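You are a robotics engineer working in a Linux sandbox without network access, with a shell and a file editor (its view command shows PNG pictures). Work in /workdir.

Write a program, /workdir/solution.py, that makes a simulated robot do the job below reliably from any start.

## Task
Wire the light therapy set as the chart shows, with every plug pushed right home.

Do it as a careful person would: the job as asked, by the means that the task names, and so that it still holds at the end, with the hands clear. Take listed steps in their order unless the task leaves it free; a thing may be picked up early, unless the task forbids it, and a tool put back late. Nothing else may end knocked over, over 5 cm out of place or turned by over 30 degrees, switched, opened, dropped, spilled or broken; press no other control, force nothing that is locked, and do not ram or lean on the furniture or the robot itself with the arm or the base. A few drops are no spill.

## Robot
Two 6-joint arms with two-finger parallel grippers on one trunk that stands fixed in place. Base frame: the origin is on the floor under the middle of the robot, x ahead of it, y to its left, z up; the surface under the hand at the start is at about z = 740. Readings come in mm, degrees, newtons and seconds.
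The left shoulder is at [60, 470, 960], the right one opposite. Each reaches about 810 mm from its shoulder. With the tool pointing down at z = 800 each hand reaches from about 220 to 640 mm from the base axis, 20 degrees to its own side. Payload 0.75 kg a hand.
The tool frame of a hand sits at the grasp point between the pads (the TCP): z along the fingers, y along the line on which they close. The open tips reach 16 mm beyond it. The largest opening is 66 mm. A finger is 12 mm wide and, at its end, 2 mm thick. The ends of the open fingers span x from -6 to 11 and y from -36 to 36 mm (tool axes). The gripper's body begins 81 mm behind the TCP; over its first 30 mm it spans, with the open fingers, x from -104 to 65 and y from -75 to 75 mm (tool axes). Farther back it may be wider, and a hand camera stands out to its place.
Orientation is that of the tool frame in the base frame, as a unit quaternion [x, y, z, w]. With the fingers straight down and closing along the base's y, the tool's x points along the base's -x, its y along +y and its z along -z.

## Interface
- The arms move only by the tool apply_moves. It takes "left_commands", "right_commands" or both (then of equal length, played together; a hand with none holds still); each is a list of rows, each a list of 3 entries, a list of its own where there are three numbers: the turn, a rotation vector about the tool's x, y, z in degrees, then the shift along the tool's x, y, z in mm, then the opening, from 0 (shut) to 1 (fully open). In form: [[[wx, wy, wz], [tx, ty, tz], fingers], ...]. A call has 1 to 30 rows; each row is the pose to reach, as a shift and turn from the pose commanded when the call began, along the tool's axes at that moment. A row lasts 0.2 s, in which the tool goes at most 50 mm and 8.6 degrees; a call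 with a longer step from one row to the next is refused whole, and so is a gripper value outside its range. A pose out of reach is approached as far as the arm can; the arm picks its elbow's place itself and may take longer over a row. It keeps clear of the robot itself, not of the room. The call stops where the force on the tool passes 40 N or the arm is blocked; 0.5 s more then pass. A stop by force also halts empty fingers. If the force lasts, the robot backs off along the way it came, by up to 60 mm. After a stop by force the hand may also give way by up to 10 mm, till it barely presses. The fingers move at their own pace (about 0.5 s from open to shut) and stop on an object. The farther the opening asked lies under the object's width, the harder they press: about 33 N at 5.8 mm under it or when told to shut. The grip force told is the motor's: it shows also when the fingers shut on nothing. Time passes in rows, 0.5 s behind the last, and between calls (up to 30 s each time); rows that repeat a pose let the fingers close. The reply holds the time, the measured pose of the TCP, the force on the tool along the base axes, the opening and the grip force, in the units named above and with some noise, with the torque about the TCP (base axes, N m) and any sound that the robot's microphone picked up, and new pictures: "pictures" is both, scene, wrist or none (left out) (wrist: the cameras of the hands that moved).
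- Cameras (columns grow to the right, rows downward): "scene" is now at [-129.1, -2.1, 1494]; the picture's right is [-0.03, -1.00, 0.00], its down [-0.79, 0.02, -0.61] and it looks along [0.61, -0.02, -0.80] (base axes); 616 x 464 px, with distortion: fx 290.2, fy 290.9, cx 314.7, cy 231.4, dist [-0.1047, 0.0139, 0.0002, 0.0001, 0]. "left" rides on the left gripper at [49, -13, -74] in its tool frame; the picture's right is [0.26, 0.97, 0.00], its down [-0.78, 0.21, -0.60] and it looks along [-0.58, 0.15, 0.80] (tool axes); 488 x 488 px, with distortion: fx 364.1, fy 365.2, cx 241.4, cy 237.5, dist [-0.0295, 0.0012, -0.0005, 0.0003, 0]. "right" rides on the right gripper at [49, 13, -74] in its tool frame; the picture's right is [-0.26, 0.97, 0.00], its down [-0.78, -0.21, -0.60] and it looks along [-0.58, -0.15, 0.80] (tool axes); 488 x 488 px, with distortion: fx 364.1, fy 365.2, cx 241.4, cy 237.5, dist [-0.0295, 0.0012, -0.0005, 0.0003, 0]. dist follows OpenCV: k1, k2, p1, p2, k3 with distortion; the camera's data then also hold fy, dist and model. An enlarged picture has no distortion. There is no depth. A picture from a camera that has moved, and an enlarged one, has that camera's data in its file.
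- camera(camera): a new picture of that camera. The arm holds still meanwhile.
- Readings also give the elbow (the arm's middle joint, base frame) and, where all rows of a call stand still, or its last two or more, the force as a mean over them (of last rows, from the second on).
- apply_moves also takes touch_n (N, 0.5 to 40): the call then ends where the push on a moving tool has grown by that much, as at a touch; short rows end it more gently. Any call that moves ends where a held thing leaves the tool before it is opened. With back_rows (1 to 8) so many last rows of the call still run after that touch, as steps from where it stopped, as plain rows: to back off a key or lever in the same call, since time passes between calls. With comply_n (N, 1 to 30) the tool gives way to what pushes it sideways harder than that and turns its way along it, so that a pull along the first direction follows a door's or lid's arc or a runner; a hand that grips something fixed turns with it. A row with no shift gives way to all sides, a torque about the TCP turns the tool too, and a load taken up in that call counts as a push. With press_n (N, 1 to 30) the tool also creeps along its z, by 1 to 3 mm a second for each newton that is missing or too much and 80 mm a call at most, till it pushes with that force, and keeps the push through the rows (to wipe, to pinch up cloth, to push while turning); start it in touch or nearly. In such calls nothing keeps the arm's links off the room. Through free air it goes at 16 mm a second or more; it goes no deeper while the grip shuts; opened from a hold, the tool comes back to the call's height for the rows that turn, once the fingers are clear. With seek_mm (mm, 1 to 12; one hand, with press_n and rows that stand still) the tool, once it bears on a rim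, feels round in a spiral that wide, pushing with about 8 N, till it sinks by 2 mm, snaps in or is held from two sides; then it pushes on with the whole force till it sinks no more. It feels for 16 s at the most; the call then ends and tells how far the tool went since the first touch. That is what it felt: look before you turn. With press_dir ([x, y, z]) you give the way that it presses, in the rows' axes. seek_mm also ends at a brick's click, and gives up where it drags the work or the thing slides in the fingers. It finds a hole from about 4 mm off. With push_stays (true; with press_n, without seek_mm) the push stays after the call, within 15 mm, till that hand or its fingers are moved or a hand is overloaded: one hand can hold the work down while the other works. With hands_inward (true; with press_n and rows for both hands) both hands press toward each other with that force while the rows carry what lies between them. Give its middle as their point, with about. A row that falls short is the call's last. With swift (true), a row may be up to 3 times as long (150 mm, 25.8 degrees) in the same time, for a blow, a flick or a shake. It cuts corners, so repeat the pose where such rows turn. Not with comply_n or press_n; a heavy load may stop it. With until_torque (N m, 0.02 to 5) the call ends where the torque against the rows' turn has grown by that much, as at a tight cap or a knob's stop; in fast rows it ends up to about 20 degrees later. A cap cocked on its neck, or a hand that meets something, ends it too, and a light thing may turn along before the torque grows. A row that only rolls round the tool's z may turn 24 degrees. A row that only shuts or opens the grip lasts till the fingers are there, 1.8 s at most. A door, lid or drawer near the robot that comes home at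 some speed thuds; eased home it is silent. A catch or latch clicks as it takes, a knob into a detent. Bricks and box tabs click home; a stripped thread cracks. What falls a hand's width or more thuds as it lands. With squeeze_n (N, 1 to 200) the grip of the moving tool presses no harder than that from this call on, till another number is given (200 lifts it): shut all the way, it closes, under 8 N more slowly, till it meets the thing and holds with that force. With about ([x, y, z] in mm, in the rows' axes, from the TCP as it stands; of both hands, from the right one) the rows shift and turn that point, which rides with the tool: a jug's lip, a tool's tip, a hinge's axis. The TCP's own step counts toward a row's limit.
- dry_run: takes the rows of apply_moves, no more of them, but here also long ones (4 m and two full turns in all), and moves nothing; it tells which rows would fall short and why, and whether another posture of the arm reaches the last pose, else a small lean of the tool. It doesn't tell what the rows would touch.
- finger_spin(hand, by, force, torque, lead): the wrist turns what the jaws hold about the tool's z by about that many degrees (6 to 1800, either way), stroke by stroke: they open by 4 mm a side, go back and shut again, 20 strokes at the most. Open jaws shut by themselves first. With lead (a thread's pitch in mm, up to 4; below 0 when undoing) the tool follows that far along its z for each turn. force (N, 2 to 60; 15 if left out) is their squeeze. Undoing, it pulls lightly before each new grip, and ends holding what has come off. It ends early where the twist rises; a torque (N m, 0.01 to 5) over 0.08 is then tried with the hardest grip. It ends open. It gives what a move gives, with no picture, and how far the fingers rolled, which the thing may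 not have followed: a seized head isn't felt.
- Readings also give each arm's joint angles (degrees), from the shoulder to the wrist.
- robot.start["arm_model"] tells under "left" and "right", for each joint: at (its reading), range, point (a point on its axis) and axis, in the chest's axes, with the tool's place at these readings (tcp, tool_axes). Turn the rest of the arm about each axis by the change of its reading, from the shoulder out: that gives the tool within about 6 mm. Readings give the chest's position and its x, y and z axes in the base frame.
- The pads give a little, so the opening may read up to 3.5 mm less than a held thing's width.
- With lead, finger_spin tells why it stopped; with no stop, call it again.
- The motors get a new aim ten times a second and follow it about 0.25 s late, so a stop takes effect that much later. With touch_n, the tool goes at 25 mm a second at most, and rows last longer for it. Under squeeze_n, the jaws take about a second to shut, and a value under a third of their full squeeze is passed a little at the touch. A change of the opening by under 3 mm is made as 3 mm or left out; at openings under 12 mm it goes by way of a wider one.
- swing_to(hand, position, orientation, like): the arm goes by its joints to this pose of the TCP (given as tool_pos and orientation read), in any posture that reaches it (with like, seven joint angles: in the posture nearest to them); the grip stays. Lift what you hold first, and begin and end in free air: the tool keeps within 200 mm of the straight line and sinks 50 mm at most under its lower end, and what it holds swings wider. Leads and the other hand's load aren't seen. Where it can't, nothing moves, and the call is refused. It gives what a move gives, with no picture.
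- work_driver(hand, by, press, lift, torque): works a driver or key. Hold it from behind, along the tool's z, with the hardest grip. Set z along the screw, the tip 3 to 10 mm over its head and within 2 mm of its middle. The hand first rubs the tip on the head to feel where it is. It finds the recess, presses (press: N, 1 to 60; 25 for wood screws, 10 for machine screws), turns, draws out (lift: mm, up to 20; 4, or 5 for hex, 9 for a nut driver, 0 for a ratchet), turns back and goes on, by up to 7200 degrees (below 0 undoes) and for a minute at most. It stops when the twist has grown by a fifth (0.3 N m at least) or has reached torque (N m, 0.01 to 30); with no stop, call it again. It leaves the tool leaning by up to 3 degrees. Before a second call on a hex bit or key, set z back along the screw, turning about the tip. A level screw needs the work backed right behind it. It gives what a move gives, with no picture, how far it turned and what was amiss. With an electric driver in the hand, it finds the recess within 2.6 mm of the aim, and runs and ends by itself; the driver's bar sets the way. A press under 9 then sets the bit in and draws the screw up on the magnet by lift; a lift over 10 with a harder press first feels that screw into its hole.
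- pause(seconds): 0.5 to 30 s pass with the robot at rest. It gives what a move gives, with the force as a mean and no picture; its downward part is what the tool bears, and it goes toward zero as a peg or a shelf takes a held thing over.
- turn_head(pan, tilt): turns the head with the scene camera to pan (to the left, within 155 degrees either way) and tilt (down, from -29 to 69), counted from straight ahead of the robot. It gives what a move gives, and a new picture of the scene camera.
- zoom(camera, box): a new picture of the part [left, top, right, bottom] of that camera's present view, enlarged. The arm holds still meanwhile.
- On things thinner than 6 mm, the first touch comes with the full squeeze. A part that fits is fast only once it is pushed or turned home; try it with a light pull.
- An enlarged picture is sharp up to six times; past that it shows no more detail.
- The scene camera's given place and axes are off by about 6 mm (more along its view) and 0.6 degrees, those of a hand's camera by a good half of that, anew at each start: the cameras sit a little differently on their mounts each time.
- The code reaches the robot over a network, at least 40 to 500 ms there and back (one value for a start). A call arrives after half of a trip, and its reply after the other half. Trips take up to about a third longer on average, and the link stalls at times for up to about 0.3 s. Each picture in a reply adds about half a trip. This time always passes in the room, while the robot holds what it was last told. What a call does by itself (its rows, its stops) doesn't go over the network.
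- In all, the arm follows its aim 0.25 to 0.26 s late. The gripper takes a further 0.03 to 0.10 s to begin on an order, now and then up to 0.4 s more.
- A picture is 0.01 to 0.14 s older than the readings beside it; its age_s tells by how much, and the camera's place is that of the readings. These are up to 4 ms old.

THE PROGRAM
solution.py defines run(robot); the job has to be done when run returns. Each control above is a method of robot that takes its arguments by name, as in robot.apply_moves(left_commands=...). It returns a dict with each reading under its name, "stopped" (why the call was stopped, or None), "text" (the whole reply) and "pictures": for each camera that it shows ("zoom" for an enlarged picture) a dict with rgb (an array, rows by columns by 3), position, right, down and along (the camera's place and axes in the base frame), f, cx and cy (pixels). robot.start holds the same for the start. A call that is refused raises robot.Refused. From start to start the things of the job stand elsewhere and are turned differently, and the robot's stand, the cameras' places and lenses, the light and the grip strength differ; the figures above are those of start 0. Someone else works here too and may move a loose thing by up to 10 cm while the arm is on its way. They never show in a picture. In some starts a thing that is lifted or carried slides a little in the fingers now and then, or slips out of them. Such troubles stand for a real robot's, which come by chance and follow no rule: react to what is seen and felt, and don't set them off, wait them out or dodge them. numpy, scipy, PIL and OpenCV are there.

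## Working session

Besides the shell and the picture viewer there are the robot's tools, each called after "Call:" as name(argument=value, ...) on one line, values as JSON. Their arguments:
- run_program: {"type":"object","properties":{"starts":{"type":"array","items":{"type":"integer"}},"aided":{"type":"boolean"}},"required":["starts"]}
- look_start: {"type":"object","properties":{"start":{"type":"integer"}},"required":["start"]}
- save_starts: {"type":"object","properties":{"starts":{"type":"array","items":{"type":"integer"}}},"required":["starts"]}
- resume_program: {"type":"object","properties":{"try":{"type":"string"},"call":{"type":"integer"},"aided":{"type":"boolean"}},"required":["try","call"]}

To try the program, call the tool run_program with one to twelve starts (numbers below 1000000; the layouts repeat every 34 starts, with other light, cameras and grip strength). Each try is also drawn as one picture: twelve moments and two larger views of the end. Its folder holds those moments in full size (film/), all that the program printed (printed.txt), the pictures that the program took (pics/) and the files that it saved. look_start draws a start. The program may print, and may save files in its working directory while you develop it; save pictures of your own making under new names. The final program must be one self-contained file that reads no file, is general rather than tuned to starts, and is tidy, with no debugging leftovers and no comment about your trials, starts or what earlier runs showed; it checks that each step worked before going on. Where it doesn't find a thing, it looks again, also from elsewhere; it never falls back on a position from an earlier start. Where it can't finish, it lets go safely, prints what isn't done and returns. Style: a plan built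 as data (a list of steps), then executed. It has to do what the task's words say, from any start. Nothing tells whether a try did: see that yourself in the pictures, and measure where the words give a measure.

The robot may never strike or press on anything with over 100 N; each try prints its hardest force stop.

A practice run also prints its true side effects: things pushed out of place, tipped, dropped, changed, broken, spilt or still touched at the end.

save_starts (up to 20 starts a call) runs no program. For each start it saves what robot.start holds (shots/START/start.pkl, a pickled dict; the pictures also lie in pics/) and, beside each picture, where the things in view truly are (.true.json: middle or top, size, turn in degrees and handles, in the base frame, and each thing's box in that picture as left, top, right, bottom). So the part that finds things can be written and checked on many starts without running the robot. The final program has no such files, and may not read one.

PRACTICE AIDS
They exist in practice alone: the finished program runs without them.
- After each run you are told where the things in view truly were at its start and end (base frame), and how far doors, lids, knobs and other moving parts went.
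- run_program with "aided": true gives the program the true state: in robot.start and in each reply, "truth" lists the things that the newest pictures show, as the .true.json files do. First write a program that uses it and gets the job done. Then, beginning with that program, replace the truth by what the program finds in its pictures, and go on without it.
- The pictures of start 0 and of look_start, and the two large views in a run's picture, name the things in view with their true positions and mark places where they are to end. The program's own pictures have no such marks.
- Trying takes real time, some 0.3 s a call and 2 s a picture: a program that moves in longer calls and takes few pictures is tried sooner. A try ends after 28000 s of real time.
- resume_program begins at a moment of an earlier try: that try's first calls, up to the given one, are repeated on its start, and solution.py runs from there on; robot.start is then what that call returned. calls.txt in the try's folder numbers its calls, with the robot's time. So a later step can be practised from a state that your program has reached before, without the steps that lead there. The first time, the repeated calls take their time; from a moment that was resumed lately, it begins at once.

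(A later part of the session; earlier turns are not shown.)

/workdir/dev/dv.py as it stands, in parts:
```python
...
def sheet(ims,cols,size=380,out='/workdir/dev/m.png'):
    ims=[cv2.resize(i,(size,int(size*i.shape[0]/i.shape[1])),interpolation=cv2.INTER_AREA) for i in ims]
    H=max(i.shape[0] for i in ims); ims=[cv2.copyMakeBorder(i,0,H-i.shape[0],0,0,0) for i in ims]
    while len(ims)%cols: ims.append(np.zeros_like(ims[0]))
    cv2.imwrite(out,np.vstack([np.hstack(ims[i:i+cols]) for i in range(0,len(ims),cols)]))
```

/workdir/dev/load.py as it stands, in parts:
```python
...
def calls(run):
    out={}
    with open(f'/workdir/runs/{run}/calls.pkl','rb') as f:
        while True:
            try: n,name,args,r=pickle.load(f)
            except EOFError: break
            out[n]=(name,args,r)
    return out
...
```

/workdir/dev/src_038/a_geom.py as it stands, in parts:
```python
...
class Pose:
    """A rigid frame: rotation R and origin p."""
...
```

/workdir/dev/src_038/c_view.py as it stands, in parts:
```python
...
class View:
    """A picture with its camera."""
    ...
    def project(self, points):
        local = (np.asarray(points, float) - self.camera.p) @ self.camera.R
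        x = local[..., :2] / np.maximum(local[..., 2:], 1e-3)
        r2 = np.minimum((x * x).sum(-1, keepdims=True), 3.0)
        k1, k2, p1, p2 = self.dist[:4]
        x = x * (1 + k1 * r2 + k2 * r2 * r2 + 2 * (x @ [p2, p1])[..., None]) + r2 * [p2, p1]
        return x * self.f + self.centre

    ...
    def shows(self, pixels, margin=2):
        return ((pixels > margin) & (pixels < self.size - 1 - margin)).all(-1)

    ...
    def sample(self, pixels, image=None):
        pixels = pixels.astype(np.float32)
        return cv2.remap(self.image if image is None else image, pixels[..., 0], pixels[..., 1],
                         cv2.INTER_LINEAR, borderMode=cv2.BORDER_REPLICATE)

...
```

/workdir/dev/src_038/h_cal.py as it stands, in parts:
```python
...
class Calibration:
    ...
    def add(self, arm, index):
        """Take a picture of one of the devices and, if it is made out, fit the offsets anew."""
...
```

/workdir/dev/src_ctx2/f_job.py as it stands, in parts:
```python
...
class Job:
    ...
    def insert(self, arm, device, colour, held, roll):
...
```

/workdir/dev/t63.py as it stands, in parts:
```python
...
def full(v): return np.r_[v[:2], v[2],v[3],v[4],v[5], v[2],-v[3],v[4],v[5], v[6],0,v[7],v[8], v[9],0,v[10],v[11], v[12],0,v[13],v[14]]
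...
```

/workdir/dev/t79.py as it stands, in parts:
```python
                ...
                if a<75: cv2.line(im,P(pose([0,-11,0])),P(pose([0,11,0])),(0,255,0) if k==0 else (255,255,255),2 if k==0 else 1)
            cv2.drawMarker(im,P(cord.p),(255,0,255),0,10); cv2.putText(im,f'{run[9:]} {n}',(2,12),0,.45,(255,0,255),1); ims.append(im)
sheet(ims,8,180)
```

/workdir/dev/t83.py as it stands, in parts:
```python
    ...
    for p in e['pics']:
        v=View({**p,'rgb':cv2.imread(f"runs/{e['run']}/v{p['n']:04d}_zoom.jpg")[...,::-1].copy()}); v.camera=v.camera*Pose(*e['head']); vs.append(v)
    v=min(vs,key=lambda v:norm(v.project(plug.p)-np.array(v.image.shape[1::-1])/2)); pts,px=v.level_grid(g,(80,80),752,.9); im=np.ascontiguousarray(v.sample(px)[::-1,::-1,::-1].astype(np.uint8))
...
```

```bash
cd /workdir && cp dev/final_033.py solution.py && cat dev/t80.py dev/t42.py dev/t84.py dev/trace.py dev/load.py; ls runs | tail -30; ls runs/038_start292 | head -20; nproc
```

```text
"""top views at the first round of the second red plug"""
import sys,glob; sys.path.insert(0,'/workdir/dev')
from t42 import *
out=[]
for run in sorted(os.path.basename(r) for p in sys.argv[1:] for r in glob.glob(f'/workdir/runs/{p}*')):
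    C=calls(run); S=states(run); t=open(f'runs/{run}/trace.txt').read()
    for m in re.finditer(r"STEP connect \('([\w ]+)', '(\w+)', '\w+'\) (\d+) (.*?)(?=STEP)",t,re.S):
        n=int(m[3]); body=m[4]; st=S[n]
        w=re.findall(r'^(?:way|ferry) .*?\[([^\]]*)\] (\S+)',body,re.M)
        if not w: continue
        plug=Pose.level(np.array(w[-1][0].split(),float),float(w[-1][1]))
        zs=[k for k in C if k>n and C[k][0]=='zoom' and C[k][1]['camera']=='scene'][:3]
        what=(re.findall(r'SETBACK (.*)',body) or ['ok'])[0]
        dev=max([norm(np.array(re.findall(r'\[([^\]]*)\]',x)[1].split(),float)[:2]) for x in body.split('\n') if x.startswith('carry')],default=0)
        out.append(dict(run=run,n=n,dev=m[1],colour=m[2],R=plug.R,p=plug.p,pics=[{**C[k][2]['pictures']['zoom'],'n':k} for k in zs],head=st['head'],devices=st['devices'],what=what,pull=dev,ferry='\nferry' in body))
pickle.dump(out,open('dev/picks.pkl','wb')); print(len(out))
"""collect inspect cases: (run, view call, device, colour, entered, home, corrected scene guess)"""
import sys; sys.path.insert(0,'/workdir/dev')
from dv import *
def states(run):
    out={}
    with open(f'/workdir/runs/{run}/states.pkl','rb') as f:
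        while True:
            try: n,st=pickle.load(f)
            except EOFError: return out
            out[n]=st
def setup(run):
    C=calls(run); link=FakeLink(int(run.split('start')[1])%34); arms=[Arm(link,n) for n in SIDE]
    x=pickle.load(open(f'/workdir/dev/cal/{run}.pkl','rb'))
    for arm,p in zip(arms,x[:24].reshape(2,12)): arm.offsets,arm.mount=p[:6],p[6:]
    return C,{a.name:a for a in arms},Pose.small(x[24:30])
def scene_views(run,C,n,hm):
    z=[k for k in range(1,n) if C[k][0]=='zoom' and C[k][1]['camera']=='scene'][-3:]
    vs=[View(pic(run,C,k)) for k in z]
    for v in vs: v.camera=v.camera*hm
    return z[-1],vs
if __name__=='__main__':
  for run in sys.argv[1:]:
    C,A,hm=setup(run); S=states(run); bench=Bench(); cases=[]; lastz=None
    L=open(f'runs/{run}/trace.txt').read().split('\n'); n=0; seen=set()
    for i,l in enumerate(L):
        if l.startswith('STEP'):
            n=int(l.split()[-2]); arg=re.findall(r"'([\w ]+)'",l); st=S[n]
            for k,d in bench.devices.items(): d.entered,d.home=set(st['devices'][k][1]),set(st['devices'][k][2])
        m=re.match(r'\s+leads (\d+)',l)
        if m: n=int(m[1])
        if 'heard: snap' in l and len(arg)>1: bench.devices[arg[0]].entered.add(arg[1]); bench.devices[arg[0]].home.add(arg[1])
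        if l.startswith('inspect'):
            k=n+1; assert C[k][0]=='camera',(run,k,C[k][0])
            d=bench.devices[arg[0]]
            key=(tuple(arg[:2]),tuple(sorted(d.entered)),len(arg))
            if key in seen: continue
            seen.add(key)
            z,vs=scene_views(run,C,k,hm)
            if z!=lastz: bench.locate(vs); lastz=z
            cases.append((k,arg[0],arg[1],set(d.entered),set(d.home),{kk:(dd.pose.R,dd.pose.p) for kk,dd in bench.devices.items()}))
    pickle.dump(cases,open(f'dev/cal/{run}_insp.pkl','wb')); print(run,len(cases),flush=True)
import sys,glob; sys.path.insert(0,'/workdir/dev')
from t42 import *
cache={}; own=[]; al=[]
for run,n,colour,arm,dev,what,R,p,cR,cp in pickle.load(open('dev/hovers.pkl','rb')):
    if run not in cache: cache={run:calls(run)}
    v=View(pic(run,cache[run],n)); v.camera=Pose(cR,cp); plug=upright(Pose(R,p))
    def sh(z,c): 
        back,front,right,left,h=z
        return round(float(cord_tint(v.sample(v.project(plug([[(x,y,h) for x in range(back,front)] for y in range(right,left)]))),c).mean()),2)
    if colour!='black': own.append((sorted([sh((-36,6,11,16,6),colour),sh((-36,6,-15,-10,6),colour)])[::-1],run[9:],n,colour,dev,what[:18]))
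    al.append((max(sh(z,o) for z,_ in ALONGSIDE for o in PIN_LENGTH if o not in(colour,'black')),max(sh(z,o) for z in ((-28,-6,8,18,0),(-28,-6,-17,-7,0)) for o in PIN_LENGTH if o not in(colour,'black')),run[9:],n,colour,dev,what[:18]))
for o in sorted(own,key=lambda o:o[0][1])[-7:]: print(*o)
print()
for o in al:
    if 'holds' in o[-1]: print(*o)
ims=[]
for run,n,colour,arm,dev,what,R,p,cR,cp in pickle.load(open('dev/hovers.pkl','rb')):
    if 'holds' in what and Pose(R,p).yaw<0:
        v=View(pic(run,calls(run),n)); v.camera=Pose(cR,cp); x,y=v.project(p).astype(int); ims.append(np.ascontiguousarray(v.image[max(y-130,0):y+70,x-100:x+100,::-1][::-1,::-1].astype(np.uint8)))
        ims.append(cv2.imread([f for f in sorted(glob.glob(f'runs/{run}/s0*.jpg')) if int(f[-8:-4])>n][0])[::-1,::-1].copy())
sheet(ims,8,180)

import pickle, time
np.set_printoptions(suppress=True, linewidth=220, precision=2)
_LOG = open("trace.txt", "w"); _N = [0]
def trace(*a):
    print(*[np.round(x, 2) if isinstance(x, (float, np.floating)) else x for x in a], file=_LOG, flush=True)
def record(name, arguments, reply):
    _N[0] += 1
    r = dict(reply); r["pictures"] = {k: {a: b for a, b in p.items() if a != "rgb"} for k, p in reply.get("pictures", {}).items()}
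    for k, p in reply.get("pictures", {}).items():
        cv2.imwrite(f"v{_N[0]:04d}_{k}.jpg", p["rgb"][..., ::-1], [cv2.IMWRITE_JPEG_QUALITY, 97])
    with open("calls.pkl", "ab") as f: pickle.dump((_N[0], name, arguments, r), f)
    skip = ("clock", "left_", "right_", "chest", "head", "left joints", "right joints", "taken")
    extra = [l for l in reply["text"].split("\n") if not l.startswith(skip) and "times; it has" not in l and l]
    if extra or reply["stopped"]: trace(f"  #{_N[0]} {name}", reply["stopped"], extra)
def save(v, ms):
    im = np.ascontiguousarray(v.image[..., ::-1].astype(np.uint8))
    for m in ms:
        for p, a, o in zip(m.pixels, m.agree, m.open):
            if o: cv2.circle(im, tuple(np.round(p * 16).astype(int)), 14, (0, 255, 0) if a > .5 else (255, 0, 255), -1, cv2.LINE_AA, 4)
    cv2.imwrite(f"s{_N[0]:04d}.jpg", im); trace(f"  [s{_N[0]:04d}]")
def tr(link, name, p, colour):
    return [(t['name'][:10], [int(c) for c in t['centre']]) for t in link.last.get('truth', []) if 'centre' in t and ((t['name'] == colour + ' plug' and norm(t['centre'] - p) < 60) or all(w in t['name'] for w in name.split()))]
def dump(job, step):
    st = dict(arms=[{k: getattr(a, k) for k in ("offsets", "mount", "bias", "friction", "aim", "aim_known", "opening")} for a in job.arms],
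              devices={n: (d.pose and (d.pose.R, d.pose.p), d.entered, d.home) for n, d in job.bench.devices.items()}, handled=job.handled, head=(job.head_mount.R, job.head_mount.p), snaps=job.link.snaps,
              step=(step.action.__name__, step.arguments))
    with open("states.pkl", "ab") as f: pickle.dump((_N[0], st), f)
def resume(job, plan): return plan
import pickle,sys,os
def lib(*extra):
    ns={'trace':lambda *a:None,'record':lambda *a:None,'__name__':'lib'}
    import glob
    src=''.join(open(f).read() for f in sorted(glob.glob('/workdir/src/*.py')))
    exec(compile(src,'lib','exec'),ns)
    for e in extra: exec(open(e).read(),ns)
    ns['np'].set_printoptions(suppress=True,linewidth=220,precision=2)
    return ns
def calls(run):
    out={}
    with open(f'/workdir/runs/{run}/calls.pkl','rb') as f:
        while True:
            try: n,name,args,r=pickle.load(f)
            except EOFError: break
            out[n]=(name,args,r)
    return out
def pic(run,C,n,k=None):
    import cv2
    k=k or list(C[n][2]['pictures'])[0]
    p=dict(C[n][2]['pictures'][k]); p['rgb']=cv2.imread(f'/workdir/runs/{run}/v{n:04d}_{k}.jpg')[...,::-1].copy(); return p
034_start229
034_start230
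034_start231
034_start232
035_start225
036_start250
036_start252
036_start258
036_start259
036_start260
036_start262
036_start263
036_start267
036_start268
036_start269
036_start270
036_start271
037_start260
038_start276
038_start278
038_start286
038_start289
038_start292
038_start293
038_start294
038_start296
038_start297
038_start304
038_start305
038_start328
calls.pkl
calls.txt
film
film.png
pics
printed.txt
s0061.jpg
s0089.jpg
s0092.jpg
s0098.jpg
s0111.jpg
s0121.jpg
s0145.jpg
s0148.jpg
s0154.jpg
s0164.jpg
s0172.jpg
s0211.jpg
s0229.jpg
s0232.jpg
2
```

```bash
cd /workdir && python3 dev/t81.py 2>&1 | tail -60
```

```text
11 028 85 520 cont red - 63 blue 32 19 a cord holds the red p
12 028 88 518 cont red - 70 blue 16 12 ok
13 031 117 423 red  red F -83 blue 18 8 ok
14 031 117 521 cont red - 68 blue 34 4 ok
15 031 134 452 red  red F -90 blue 2 2 ok
16 031 48 536 red  red F -88 blue 44 1 ok
17 031 55 534 cont red F -21 blue 46 11 ok
18 031 62 513 cont red F -19 blue 2 0 the fingers did not sh
19 031 62 548 cont red - 54 blue 52 3 ok
20 031 67 528 red  red F -93 blue 22 3 ok
21 031 67 621 cont red F 1 blue 42 10 ok
22 031 80 543 red  red F -78 blue 20 2 ok
23 032 148 453 red  red F -59 blue 44 16 a cord holds the red p
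24 032 148 552 cont red - 53 blue 38 3 ok
25 032 150 471 red  red F -60 blue 56 3 ok
26 032 150 503 red  red - -38 blue 132 2 ok
27 032 150 562 cont red F -84 blue 56 2 ok
28 032 150 599 cont red - -42 blue 44 2 ok
29 032 156 513 cont red - 77 blue 30 18 a cord holds the red p
30 032 156 554 cont red - 54 blue 12 22 a cord holds the red p
31 032 161 429 red  red F -97 blue 32 1 ok
32 032 165 433 red  red F -94 blue 58 2 ok
33 032 168 456 red  red F -90 blue 0 1 ok
34 032 169 421 red  red F -93 blue 24 2 ok
35 036 250 454 red  red F -83 blue 24 2 ok
36 036 252 456 red  red F -63 blue 50 3 ok
37 036 252 489 red  red - -39 blue 130 3 ok
38 036 252 544 cont red - -54 blue 74 0 ok
39 036 252 584 cont red - -50 blue 34 0 ok
40 036 258 519 cont red - 73 blue 28 16 a cord holds the red p
41 036 259 521 cont red F -18 blue 42 10 ok
42 036 260 435 red  red F -88 None 198 14 a cord holds the red p
43 036 260 847 cont red - -110 yellow 46 10 ok
44 036 263 433 red  red F -83 blue 0 2 ok
45 036 263 470 red  red - -40 blue 188 2 ok
46 036 267 418 red  red F -91 blue 26 3 ok
47 036 267 510 cont red - 28 blue 0 3 ok
48 036 270 485 red  red F -90 blue 2 1 ok
49 036 270 509 red  red - -65 blue 80 3 ok
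50 036 270 573 cont red - 69 blue 10 5 ok
51 036 271 411 red  red F -93 blue 20 2 ok
52 036 271 506 cont red - 20 blue 26 4 ok
53 038 276 552 cont red - 62 blue 12 18 a cord holds the red p
54 038 278 436 red  red F -91 blue 18 1 ok
55 038 286 375 time yellow - 42 None 198 22 a cord holds the yello
56 038 286 462 red  red F -80 blue 54 7 ok
57 038 286 556 cont red - 80 blue 82 18 a cord holds the red p
58 038 289 423 red  red F -91 blue 4 2 ok
59 038 289 517 cont red - 34 blue 32 9 ok
60 038 292 427 red  red F -89 None 198 15 a cord holds the red p
61 038 292 543 cont red - 60 blue 38 22 a cord holds the red p
62 038 292 578 cont red - 55 blue 10 0 no red plug is made ou
63 038 292 813 cont red - 67 None 198 19 a cord holds the red p
64 038 292 999 cont red - 61 None 198 18 a cord holds the red p
65 038 293 540 cont red F -2 blue 26 7 ok
66 038 297 422 red  red F -93 blue 36 3 ok
67 038 304 450 red  red F -89 blue 0 2 ok
68 038 304 527 cont red - 60 blue 16 4 ok
69 038 305 417 red  red F -92 blue 26 2 ok
70 038 305 513 cont red - 13 blue 20 4 ok
```

```bash
cd /workdir && cat dev/steps.py; cat dev/dv.py; for r in 292:543 276:552 286:556; do s=${r%:*}; n=${r#*:}; echo == $s; awk "/^STEP connect .* $n /{f=1} f&&/^(way|carry|SETBACK|shut|lift|haul|STEP)/{print; if(/^STEP/)c++; if(c==2)exit}" runs/038_start$s/trace.txt | cut -c1-120; done; python3 dev/steps.py 038_start292 3 540 680
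```

```text
"""python3 dev/steps.py run [cols] : rectified top views of each survey"""
exec(open('/workdir/dev/dv.py').read())
run=sys.argv[1]; cols=int(sys.argv[2]) if len(sys.argv)>2 else 3; only=[int(a) for a in sys.argv[3:]]
C=calls(run); ns=[n for n in C if C[n][0]=='zoom' and C[n][1]['camera']=='scene']
groups=[]
for n in ns:
    if groups and n==groups[-1][-1]+1 and C[n][1]['box']!=C[groups[-1][0]][1]['box']: groups[-1].append(n)
    else: groups.append([n])
k=1.7
xs,ys=np.arange(620,215,-k),np.arange(460,-460,-k)
grid=np.dstack([*np.meshgrid(xs,ys,indexing='ij'),np.full((len(xs),len(ys)),752.)])
ims=[];last=None
for g in groups[1:]:
    if only and not any(g[0]>=a and g[0]<=b for a,b in zip(only[::2],only[1::2])): continue
    im=np.zeros(grid.shape,np.float32)
    for n in g[:2]:
        v=View(pic(run,C,n)); px=v.project(grid); s=v.shows(px); im[s]=v.sample(px)[s]
    if last is not None and (abs(cv2.GaussianBlur(im-last,(0,0),1.5)).max(2)>40).mean()<0.002: continue
    last=im
    im=np.ascontiguousarray(im[...,::-1].astype(np.uint8)); cv2.putText(im,str(g[0]),(3,14),0,0.5,(255,0,255),1); ims.append(im)
sheet(ims,cols,len(ys))
import sys,re; sys.path.insert(0,'/workdir/dev')
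from load import *
globals().update(lib())
import pickle
class FakeLink:
    def __init__(s,start): s.last=pickle.load(open(f'/workdir/shots/{start}/start.pkl','rb'))
def arms12():
    link=FakeLink(12); A={}
    for l in open('/workdir/dev/cal12.txt'):
        n=l.split()[0]; o,m=[eval(x) for x in re.findall(r'\[.*?\]',l)]
        A[n]=Arm(link,n); A[n].offsets=np.array(o); A[n].mount=np.array(m)
    return A
def getview(run,C,n,arm):
    k=n
    while 'left_tool_pos' not in C[k][2]: k-=1
    arm.link.last=C[k][2]
    return arm.view(pic(run,C,n))
def draw(v,m,scale=1,pts=None):
    im=cv2.resize(v.image[...,::-1].astype(np.uint8),None,fx=scale,fy=scale,interpolation=cv2.INTER_CUBIC)
    for mm in (m if isinstance(m,list) else [m]):
        for p,a in zip(mm.pixels,mm.agree):
            if abs(p).max()<5000: cv2.circle(im,tuple(np.round(((p+.5)*scale-.5)*16).astype(int)),14,(0,255,0) if a>.5 else (255,0,255),-1,cv2.LINE_AA,4)
    for p in (pts if pts is not None else []): cv2.drawMarker(im,tuple(np.round(p*scale).astype(int)),(255,255,0),cv2.MARKER_CROSS,12)
    return im
def sheet(ims,cols,size=380,out='/workdir/dev/m.png'):
    ims=[cv2.resize(i,(size,int(size*i.shape[0]/i.shape[1])),interpolation=cv2.INTER_AREA) for i in ims]
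    H=max(i.shape[0] for i in ims); ims=[cv2.copyMakeBorder(i,0,H-i.shape[0],0,0,0) for i in ims]
    while len(ims)%cols: ims.append(np.zeros_like(ims[0]))
    cv2.imwrite(out,np.vstack([np.hstack(ims[i:i+cols]) for i in range(0,len(ims),cols)]))
== 292
STEP connect ('controller', 'red', 'near') 543 929.6
way 2.43 right 35 0 [365.95 133.6  756.5 ] 59.96 least 1.82
shut 13.7 [ 0.74 -0.   -0.22]
lift [-21.8  -39.37  -0.3 ]
carry 1 [342.68  59.05 807.65] [-1.17  2.23  2.14]
carry 2 [352.79  43.21 808.45] [-1.08  2.12  0.99]
carry 3 [362.9   27.38 809.25] [0.2  1.7  1.11]
carry 4 [373.01  11.55 810.04] [-0.29  0.94  0.23]
carry 5 [383.11  -4.29 810.84] [0.07 0.7  0.27]
carry 6 [393.22 -20.12 811.63] [0.19 0.92 0.61]
carry 7 [403.33 -35.95 812.43] [ 1.03 -0.16  0.93]
carry 8 [413.44 -51.78 813.23] [ 0.47 -3.34 -0.27]
carry 9 [423.55 -67.62 814.02] [  2.84 -10.33  -3.1 ]
carry 10 [433.65 -83.45 814.82] [  8.31 -20.43  -4.24]
SETBACK a cord holds the red plug back
STEP connect ('controller', 'red', 'near') 578 977.6
== 276
STEP connect ('controller', 'red', 'near') 552 880.0
way 4.66 left 35 -16 [370.07 182.02 756.5 ] 61.51 least 2.53
shut 13.4 [ 0.33 -0.    0.63]
lift [-20.99 -39.8    0.28]
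carry 1 [343.56 110.81 807.37] [ 2.33 -0.64  1.06]
carry 2 [350.56  97.49 808.17] [ 0.74 -1.01  0.9 ]
carry 3 [357.57  84.18 808.96] [ 0.45 -0.23  1.19]
carry 4 [364.58  70.86 809.75] [-0.34 -0.82  2.56]
carry 5 [371.58  57.55 810.55] [-0.01 -0.43  2.18]
carry 6 [378.59  44.23 811.34] [-1.16 -1.4   1.5 ]
carry 7 [385.6   30.92 812.13] [-1.01 -1.44 -0.08]
carry 8 [392.6   17.6  812.92] [-4.32 -4.92  3.07]
carry 9 [399.61   4.29 813.72] [-3.56 -5.01  0.41]
carry 10 [406.62  -9.03 814.51] [-7.44 -9.22  5.83]
carry 11 [413.63 -22.34 815.3 ] [-11.36 -14.48   7.75]
SETBACK a cord holds the red plug back
STEP connect ('controller', 'red', 'near') 588 925.5
== 286
STEP connect ('controller', 'red', 'near') 556 1016.5
way 1.2 right 25 -8 [397.92  72.3  756.5 ] 80.24 least 0.88
shut 13.4 [ 1.1  -0.    0.53]
lift [-0. -0.  0.]
carry 1 [393.23  34.72 806.27] [1.18 0.04 1.84]
carry 2 [394.12  17.81 807.83] [ 1.79 -1.31  2.15]
carry 3 [395.01   0.91 809.39] [ 1.47 -1.28  1.56]
carry 4 [395.89 -16.   810.95] [ 1.75 -2.84  1.7 ]
carry 5 [396.78 -32.9  812.51] [ 1.8  -9.81 -0.79]
carry 6 [397.67 -49.8  814.06] [  6.1  -16.97  -2.68]
SETBACK a cord holds the red plug back
STEP connect ('controller', 'red', 'near') 585 1061.2
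```

View /workdir/dev/m.png

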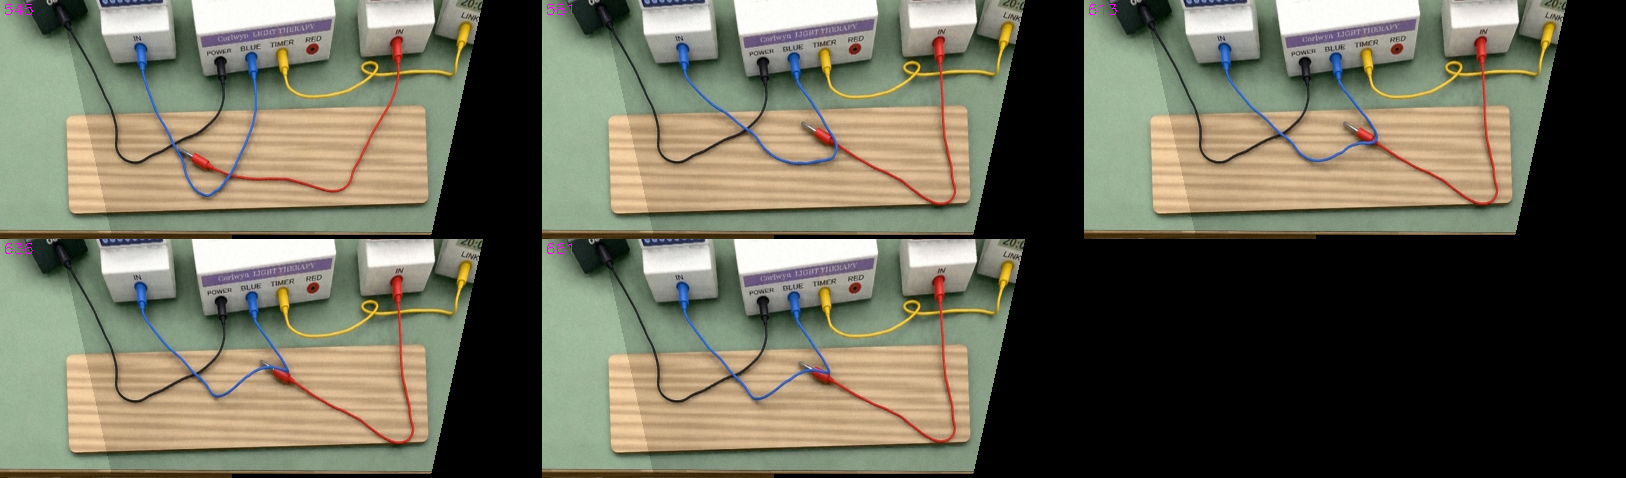

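```bash
cd /workdir && cat > dev/t85.py <<'EOF'
"""top views at the first round of the first red plug"""
import sys,glob; sys.path.insert(0,'/workdir/dev')
from t42 import *
def views_of(e):
    vs=[]
    for p in e['pics']:
        v=View({**p,'rgb':cv2.imread(f"runs/{e['run']}/v{p['n']:04d}_zoom.jpg")[...,::-1].copy()}); v.camera=v.camera*Pose(*e['head']); vs.append(v)
    return vs
def top(vs,x=(590,250),y=(370,-90),k=1.7):
    xs,ys=np.arange(*x,-k),np.arange(*y,-k)
    grid=np.dstack([*np.meshgrid(xs,ys,indexing='ij'),np.full((len(xs),len(ys)),752.)])
    im=np.zeros(grid.shape,np.float32)
    for v in vs:
        px=v.project(grid); s=v.shows(px); im[s]=v.sample(px)[s]
    return np.ascontiguousarray(im[...,::-1].astype(np.uint8)), lambda p:(int(round((y[0]-p[1])/k)),int(round((x[0]-p[0])/k)))
if __name__=='__main__':
    ims=[];seen=set()
    for e in pickle.load(open('dev/picks.pkl','rb')):
        lay=int(e['run'][9:])%34
        if e['colour']!='red' or lay in seen: continue
        seen.add(lay)
        im,P=top(views_of(e)); cv2.putText(im,f"L{lay} {e['run'][9:]}",(3,14),0,0.5,(255,0,255),2); ims.append((lay,im))
    sheet([i for _,i in sorted(ims,key=lambda a:a[0])],6,270); print(len(ims))
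EOF
python3 dev/t85.py
```

```text
26
```

View /workdir/dev/m.png

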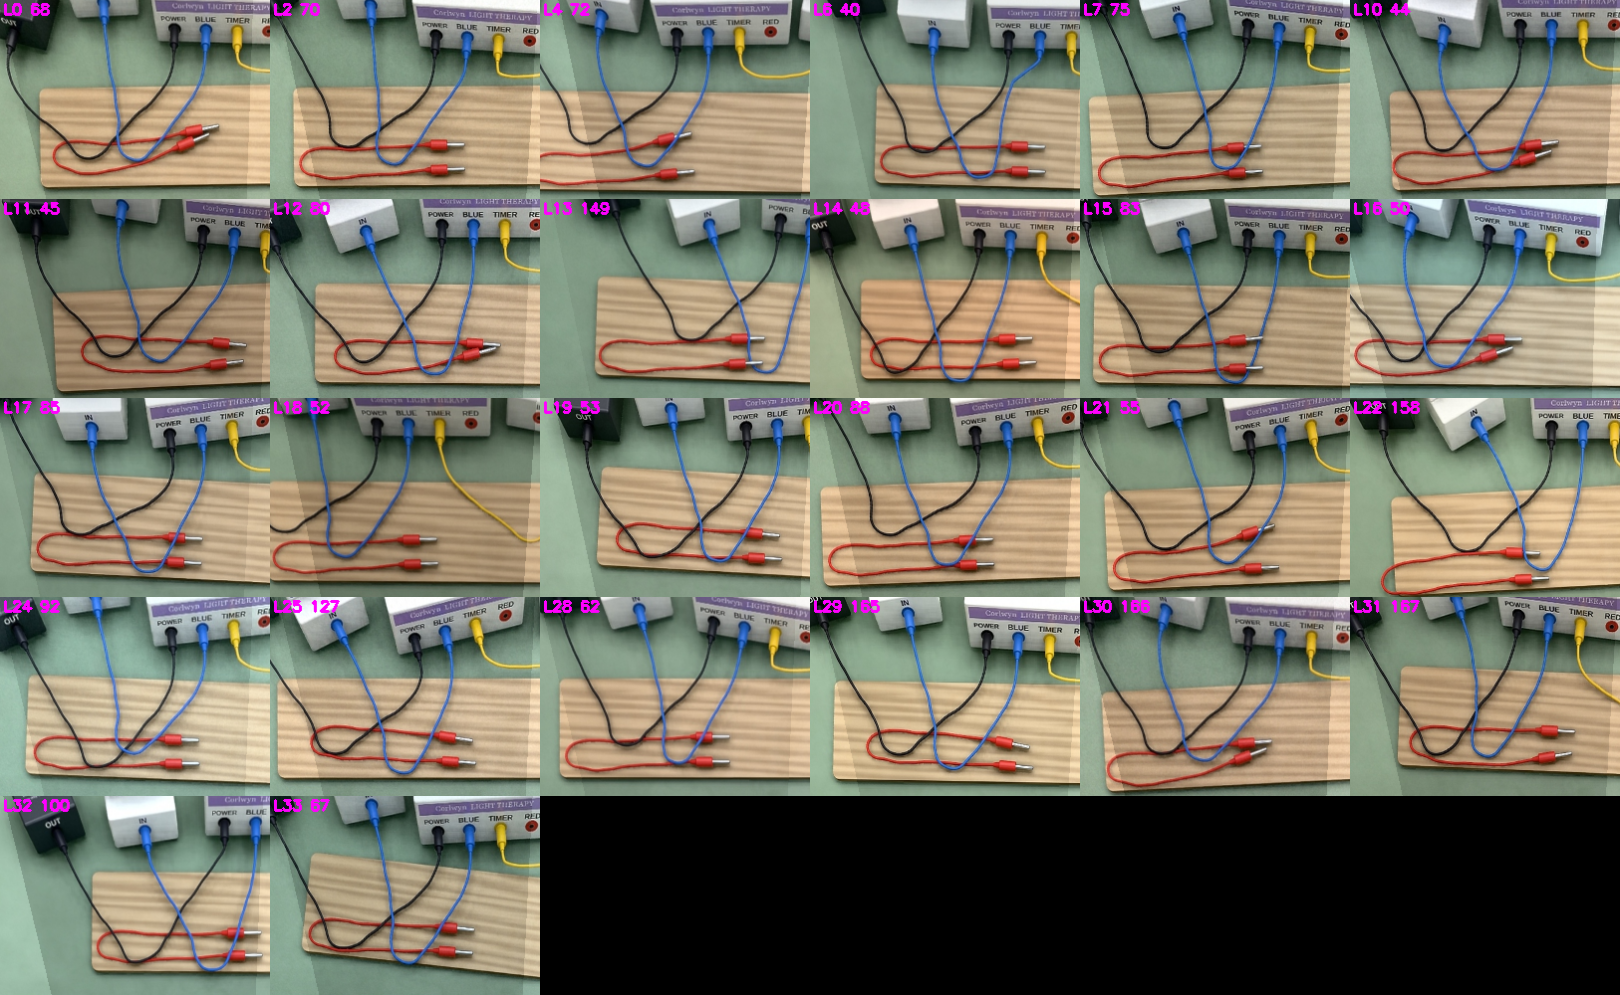

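```bash
cd /workdir && cat > dev/t86.py <<'EOF'
from t85 import *
ims=[]
H=pickle.load(open('dev/hovers.pkl','rb'))
for e in pickle.load(open('dev/picks.pkl','rb')):
    if e['colour']=='yellow' and int(e['run'][9:]) in (48,252,286,150):
        print(e['run'],e['n'],e['dev'],e['p'],round(Pose(e['R']).yaw),e['ferry'],e['what'])
        im,P=top(views_of(e),y=(200,-260)); cv2.putText(im,f"{e['run'][9:]} {e['n']}",(3,14),0,0.5,(255,0,255),2); ims.append(im)
for run,n,colour,arm,dev,what,R,p,cR,cp in H:
    if colour=='yellow' and dev.startswith('tim') and int(run[9:]) in (48,252,286,150):
        v=View(pic(run,calls(run),n)); v.camera=Pose(cR,cp); x,y=v.project(p).astype(int); im=np.ascontiguousarray(v.image[max(y-140,0):y+60,max(x-135,0):x+135,::-1][::-1,::-1].astype(np.uint8)); cv2.putText(im,f"{run[9:]} {n}",(3,14),0,0.5,(255,0,255),2); ims.append(im)
sheet(ims,6,270)
EOF
PYTHONPATH=dev python3 dev/t86.py
```

```text
Traceback (most recent call last):
  File "/workdir/dev/t86.py", line 1, in <module>
    from t85 import *
  File "/workdir/dev/t85.py", line 3, in <module>
    from t42 import *
  File "/workdir/dev/t42.py", line 3, in <module>
    from dv import *
  File "/workdir/dev/dv.py", line 3, in <module>
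    globals().update(lib())
                     ~~~^^
  File "/workdir/dev/load.py", line 6, in lib
    exec(compile(src,'lib','exec'),ns)
    ~~~~^^^^^^^^^^^^^^^^^^^^^^^^^^^^^^
  File "lib", line 6, in <module>
ModuleNotFoundError: No module named 'cv2'
```

```bash
cd /workdir && python3 dev/t86.py
```

```text
031_start48 322 controller [315.56 -53.15 756.5 ] 88 False ok
031_start48 380 timer [463.53 -10.68 756.5 ] 41 False ok
031_start48 445 timer [ 569.22 -326.75  747.5 ] -32 True something lies under the fingers
031_start48 455 timer [ 569.07 -326.59  747.5 ] -32 True ok
031_start48 487 timer [ 422.99 -180.    756.5 ] -31 False ok
032_start150 325 controller [320.59 -50.19 756.5 ] 88 False ok
032_start150 383 timer [496.13 -26.98 747.5 ] 19 False ok
032_start150 421 timer [ 456.14 -130.79  756.5 ] -20 False ok
036_start252 340 controller [309.86 -57.18 756.5 ] 89 False ok
036_start252 393 timer [436.84 -11.9  756.5 ] 54 False ok
038_start286 319 controller [309.31 -64.51 756.5 ] 89 False ok
038_start286 375 timer [459.61 -14.92 756.5 ] 42 False a cord holds the yellow plug back
038_start286 406 timer [ 491.81 -144.62  747.5 ] -19 False okTraceback (most recent call last):
  File "/workdir/dev/t86.py", line 9, in <module>
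    if colour=='yellow' and dev.startswith('tim') and int(run[9:]) in (48,252,286,150):
                            ^^^^^^^^^^^^^^
AttributeError: 'int' object has no attribute 'startswith'
```

```bash
cd /workdir && sed -i "s/dev.startswith('tim') and /p[0]>400 and /" dev/t86.py && python3 dev/t86.py >/dev/null
```

```text
(no output)
```

```bash
cd /workdir && python3 - <<'EOF'
import pickle,numpy as np
for e in pickle.load(open('dev/picks.pkl','rb')):
    if e['colour']=='yellow' and e['dev']=='timer':
        R,p=e['devices']['controller'][0]; s=p+R@[0,-26,30]; l=R.T@(e['p']-s)
        if np.hypot(*l[:2])<150: print(e['run'][9:],int(e['run'][9:])%34,e['n'],l[:2].round(),round(np.degrees(np.arctan2(e['R'][1,0],e['R'][0,0]))),e['ferry'],round(e['pull']),e['what'][:25])
EOF
```

```text
100 32 387 [-109.   64.] 78 False 2 ok
45 11 384 [-102.   70.] 74 False 2 ok
70 2 365 [-85.  60.] 68 False 5 ok
75 7 363 [-130.   68.] 85 False 2 ok
83 15 371 [-127.   56.] 99 False 3 ok
117 15 367 [-120.   63.] 74 False 2 ok
134 32 392 [-94.  60.] 71 False 2 ok
48 14 380 [-48.  11.] 41 False 3 ok
52 18 363 [-35.  30.] 40 True 0 something lies under the 
52 18 373 [-27.  26.] 33 False 0 ok
52 18 410 [ -40. -112.] -20 False 3 ok
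62 28 363 [-87.  56.] 60 False 3 ok
67 33 471 [-75.  55.] 70 False 4 ok
68 0 360 [-149.   11.] 112 False 3 ok
80 12 483 [-102.   60.] 84 False 3 ok
148 12 388 [-48.  48.] 51 False 3 ok
150 14 383 [-18.  -4.] 19 False 0 ok
150 14 421 [ -53. -110.] -20 False 2 ok
165 29 377 [-103.   64.] 78 False 2 ok
166 30 359 [-105.   67.] 78 False 3 ok
167 31 385 [-25. -14.] 13 False 0 ok
167 31 423 [ -32. -134.] -38 False 2 ok
168 32 399 [-91.  61.] 80 False 4 ok
169 33 365 [-74.  55.] 70 False 5 ok
250 12 394 [-104.   61.] 82 False 3 ok
252 14 393 [-75.  10.] 54 False 4 ok
267 29 361 [-99.  66.] 73 False 2 ok
268 30 369 [-111.   65.] 73 False 4 ok
269 31 398 [-27. -10.] 20 False 0 ok
269 31 436 [ -32. -137.] -33 False 4 ok
270 32 427 [-105.   64.] 82 False 3 ok
271 33 354 [-78.  58.] 70 False 2 ok
286 14 375 [-53.   6.] 42 False 22 a cord holds the yellow p
286 14 406 [ -15. -122.] -19 False 3 ok
304 32 393 [-101.   62.] 82 False 4 ok
305 33 361 [-86.  62.] 73 False 2 ok
```

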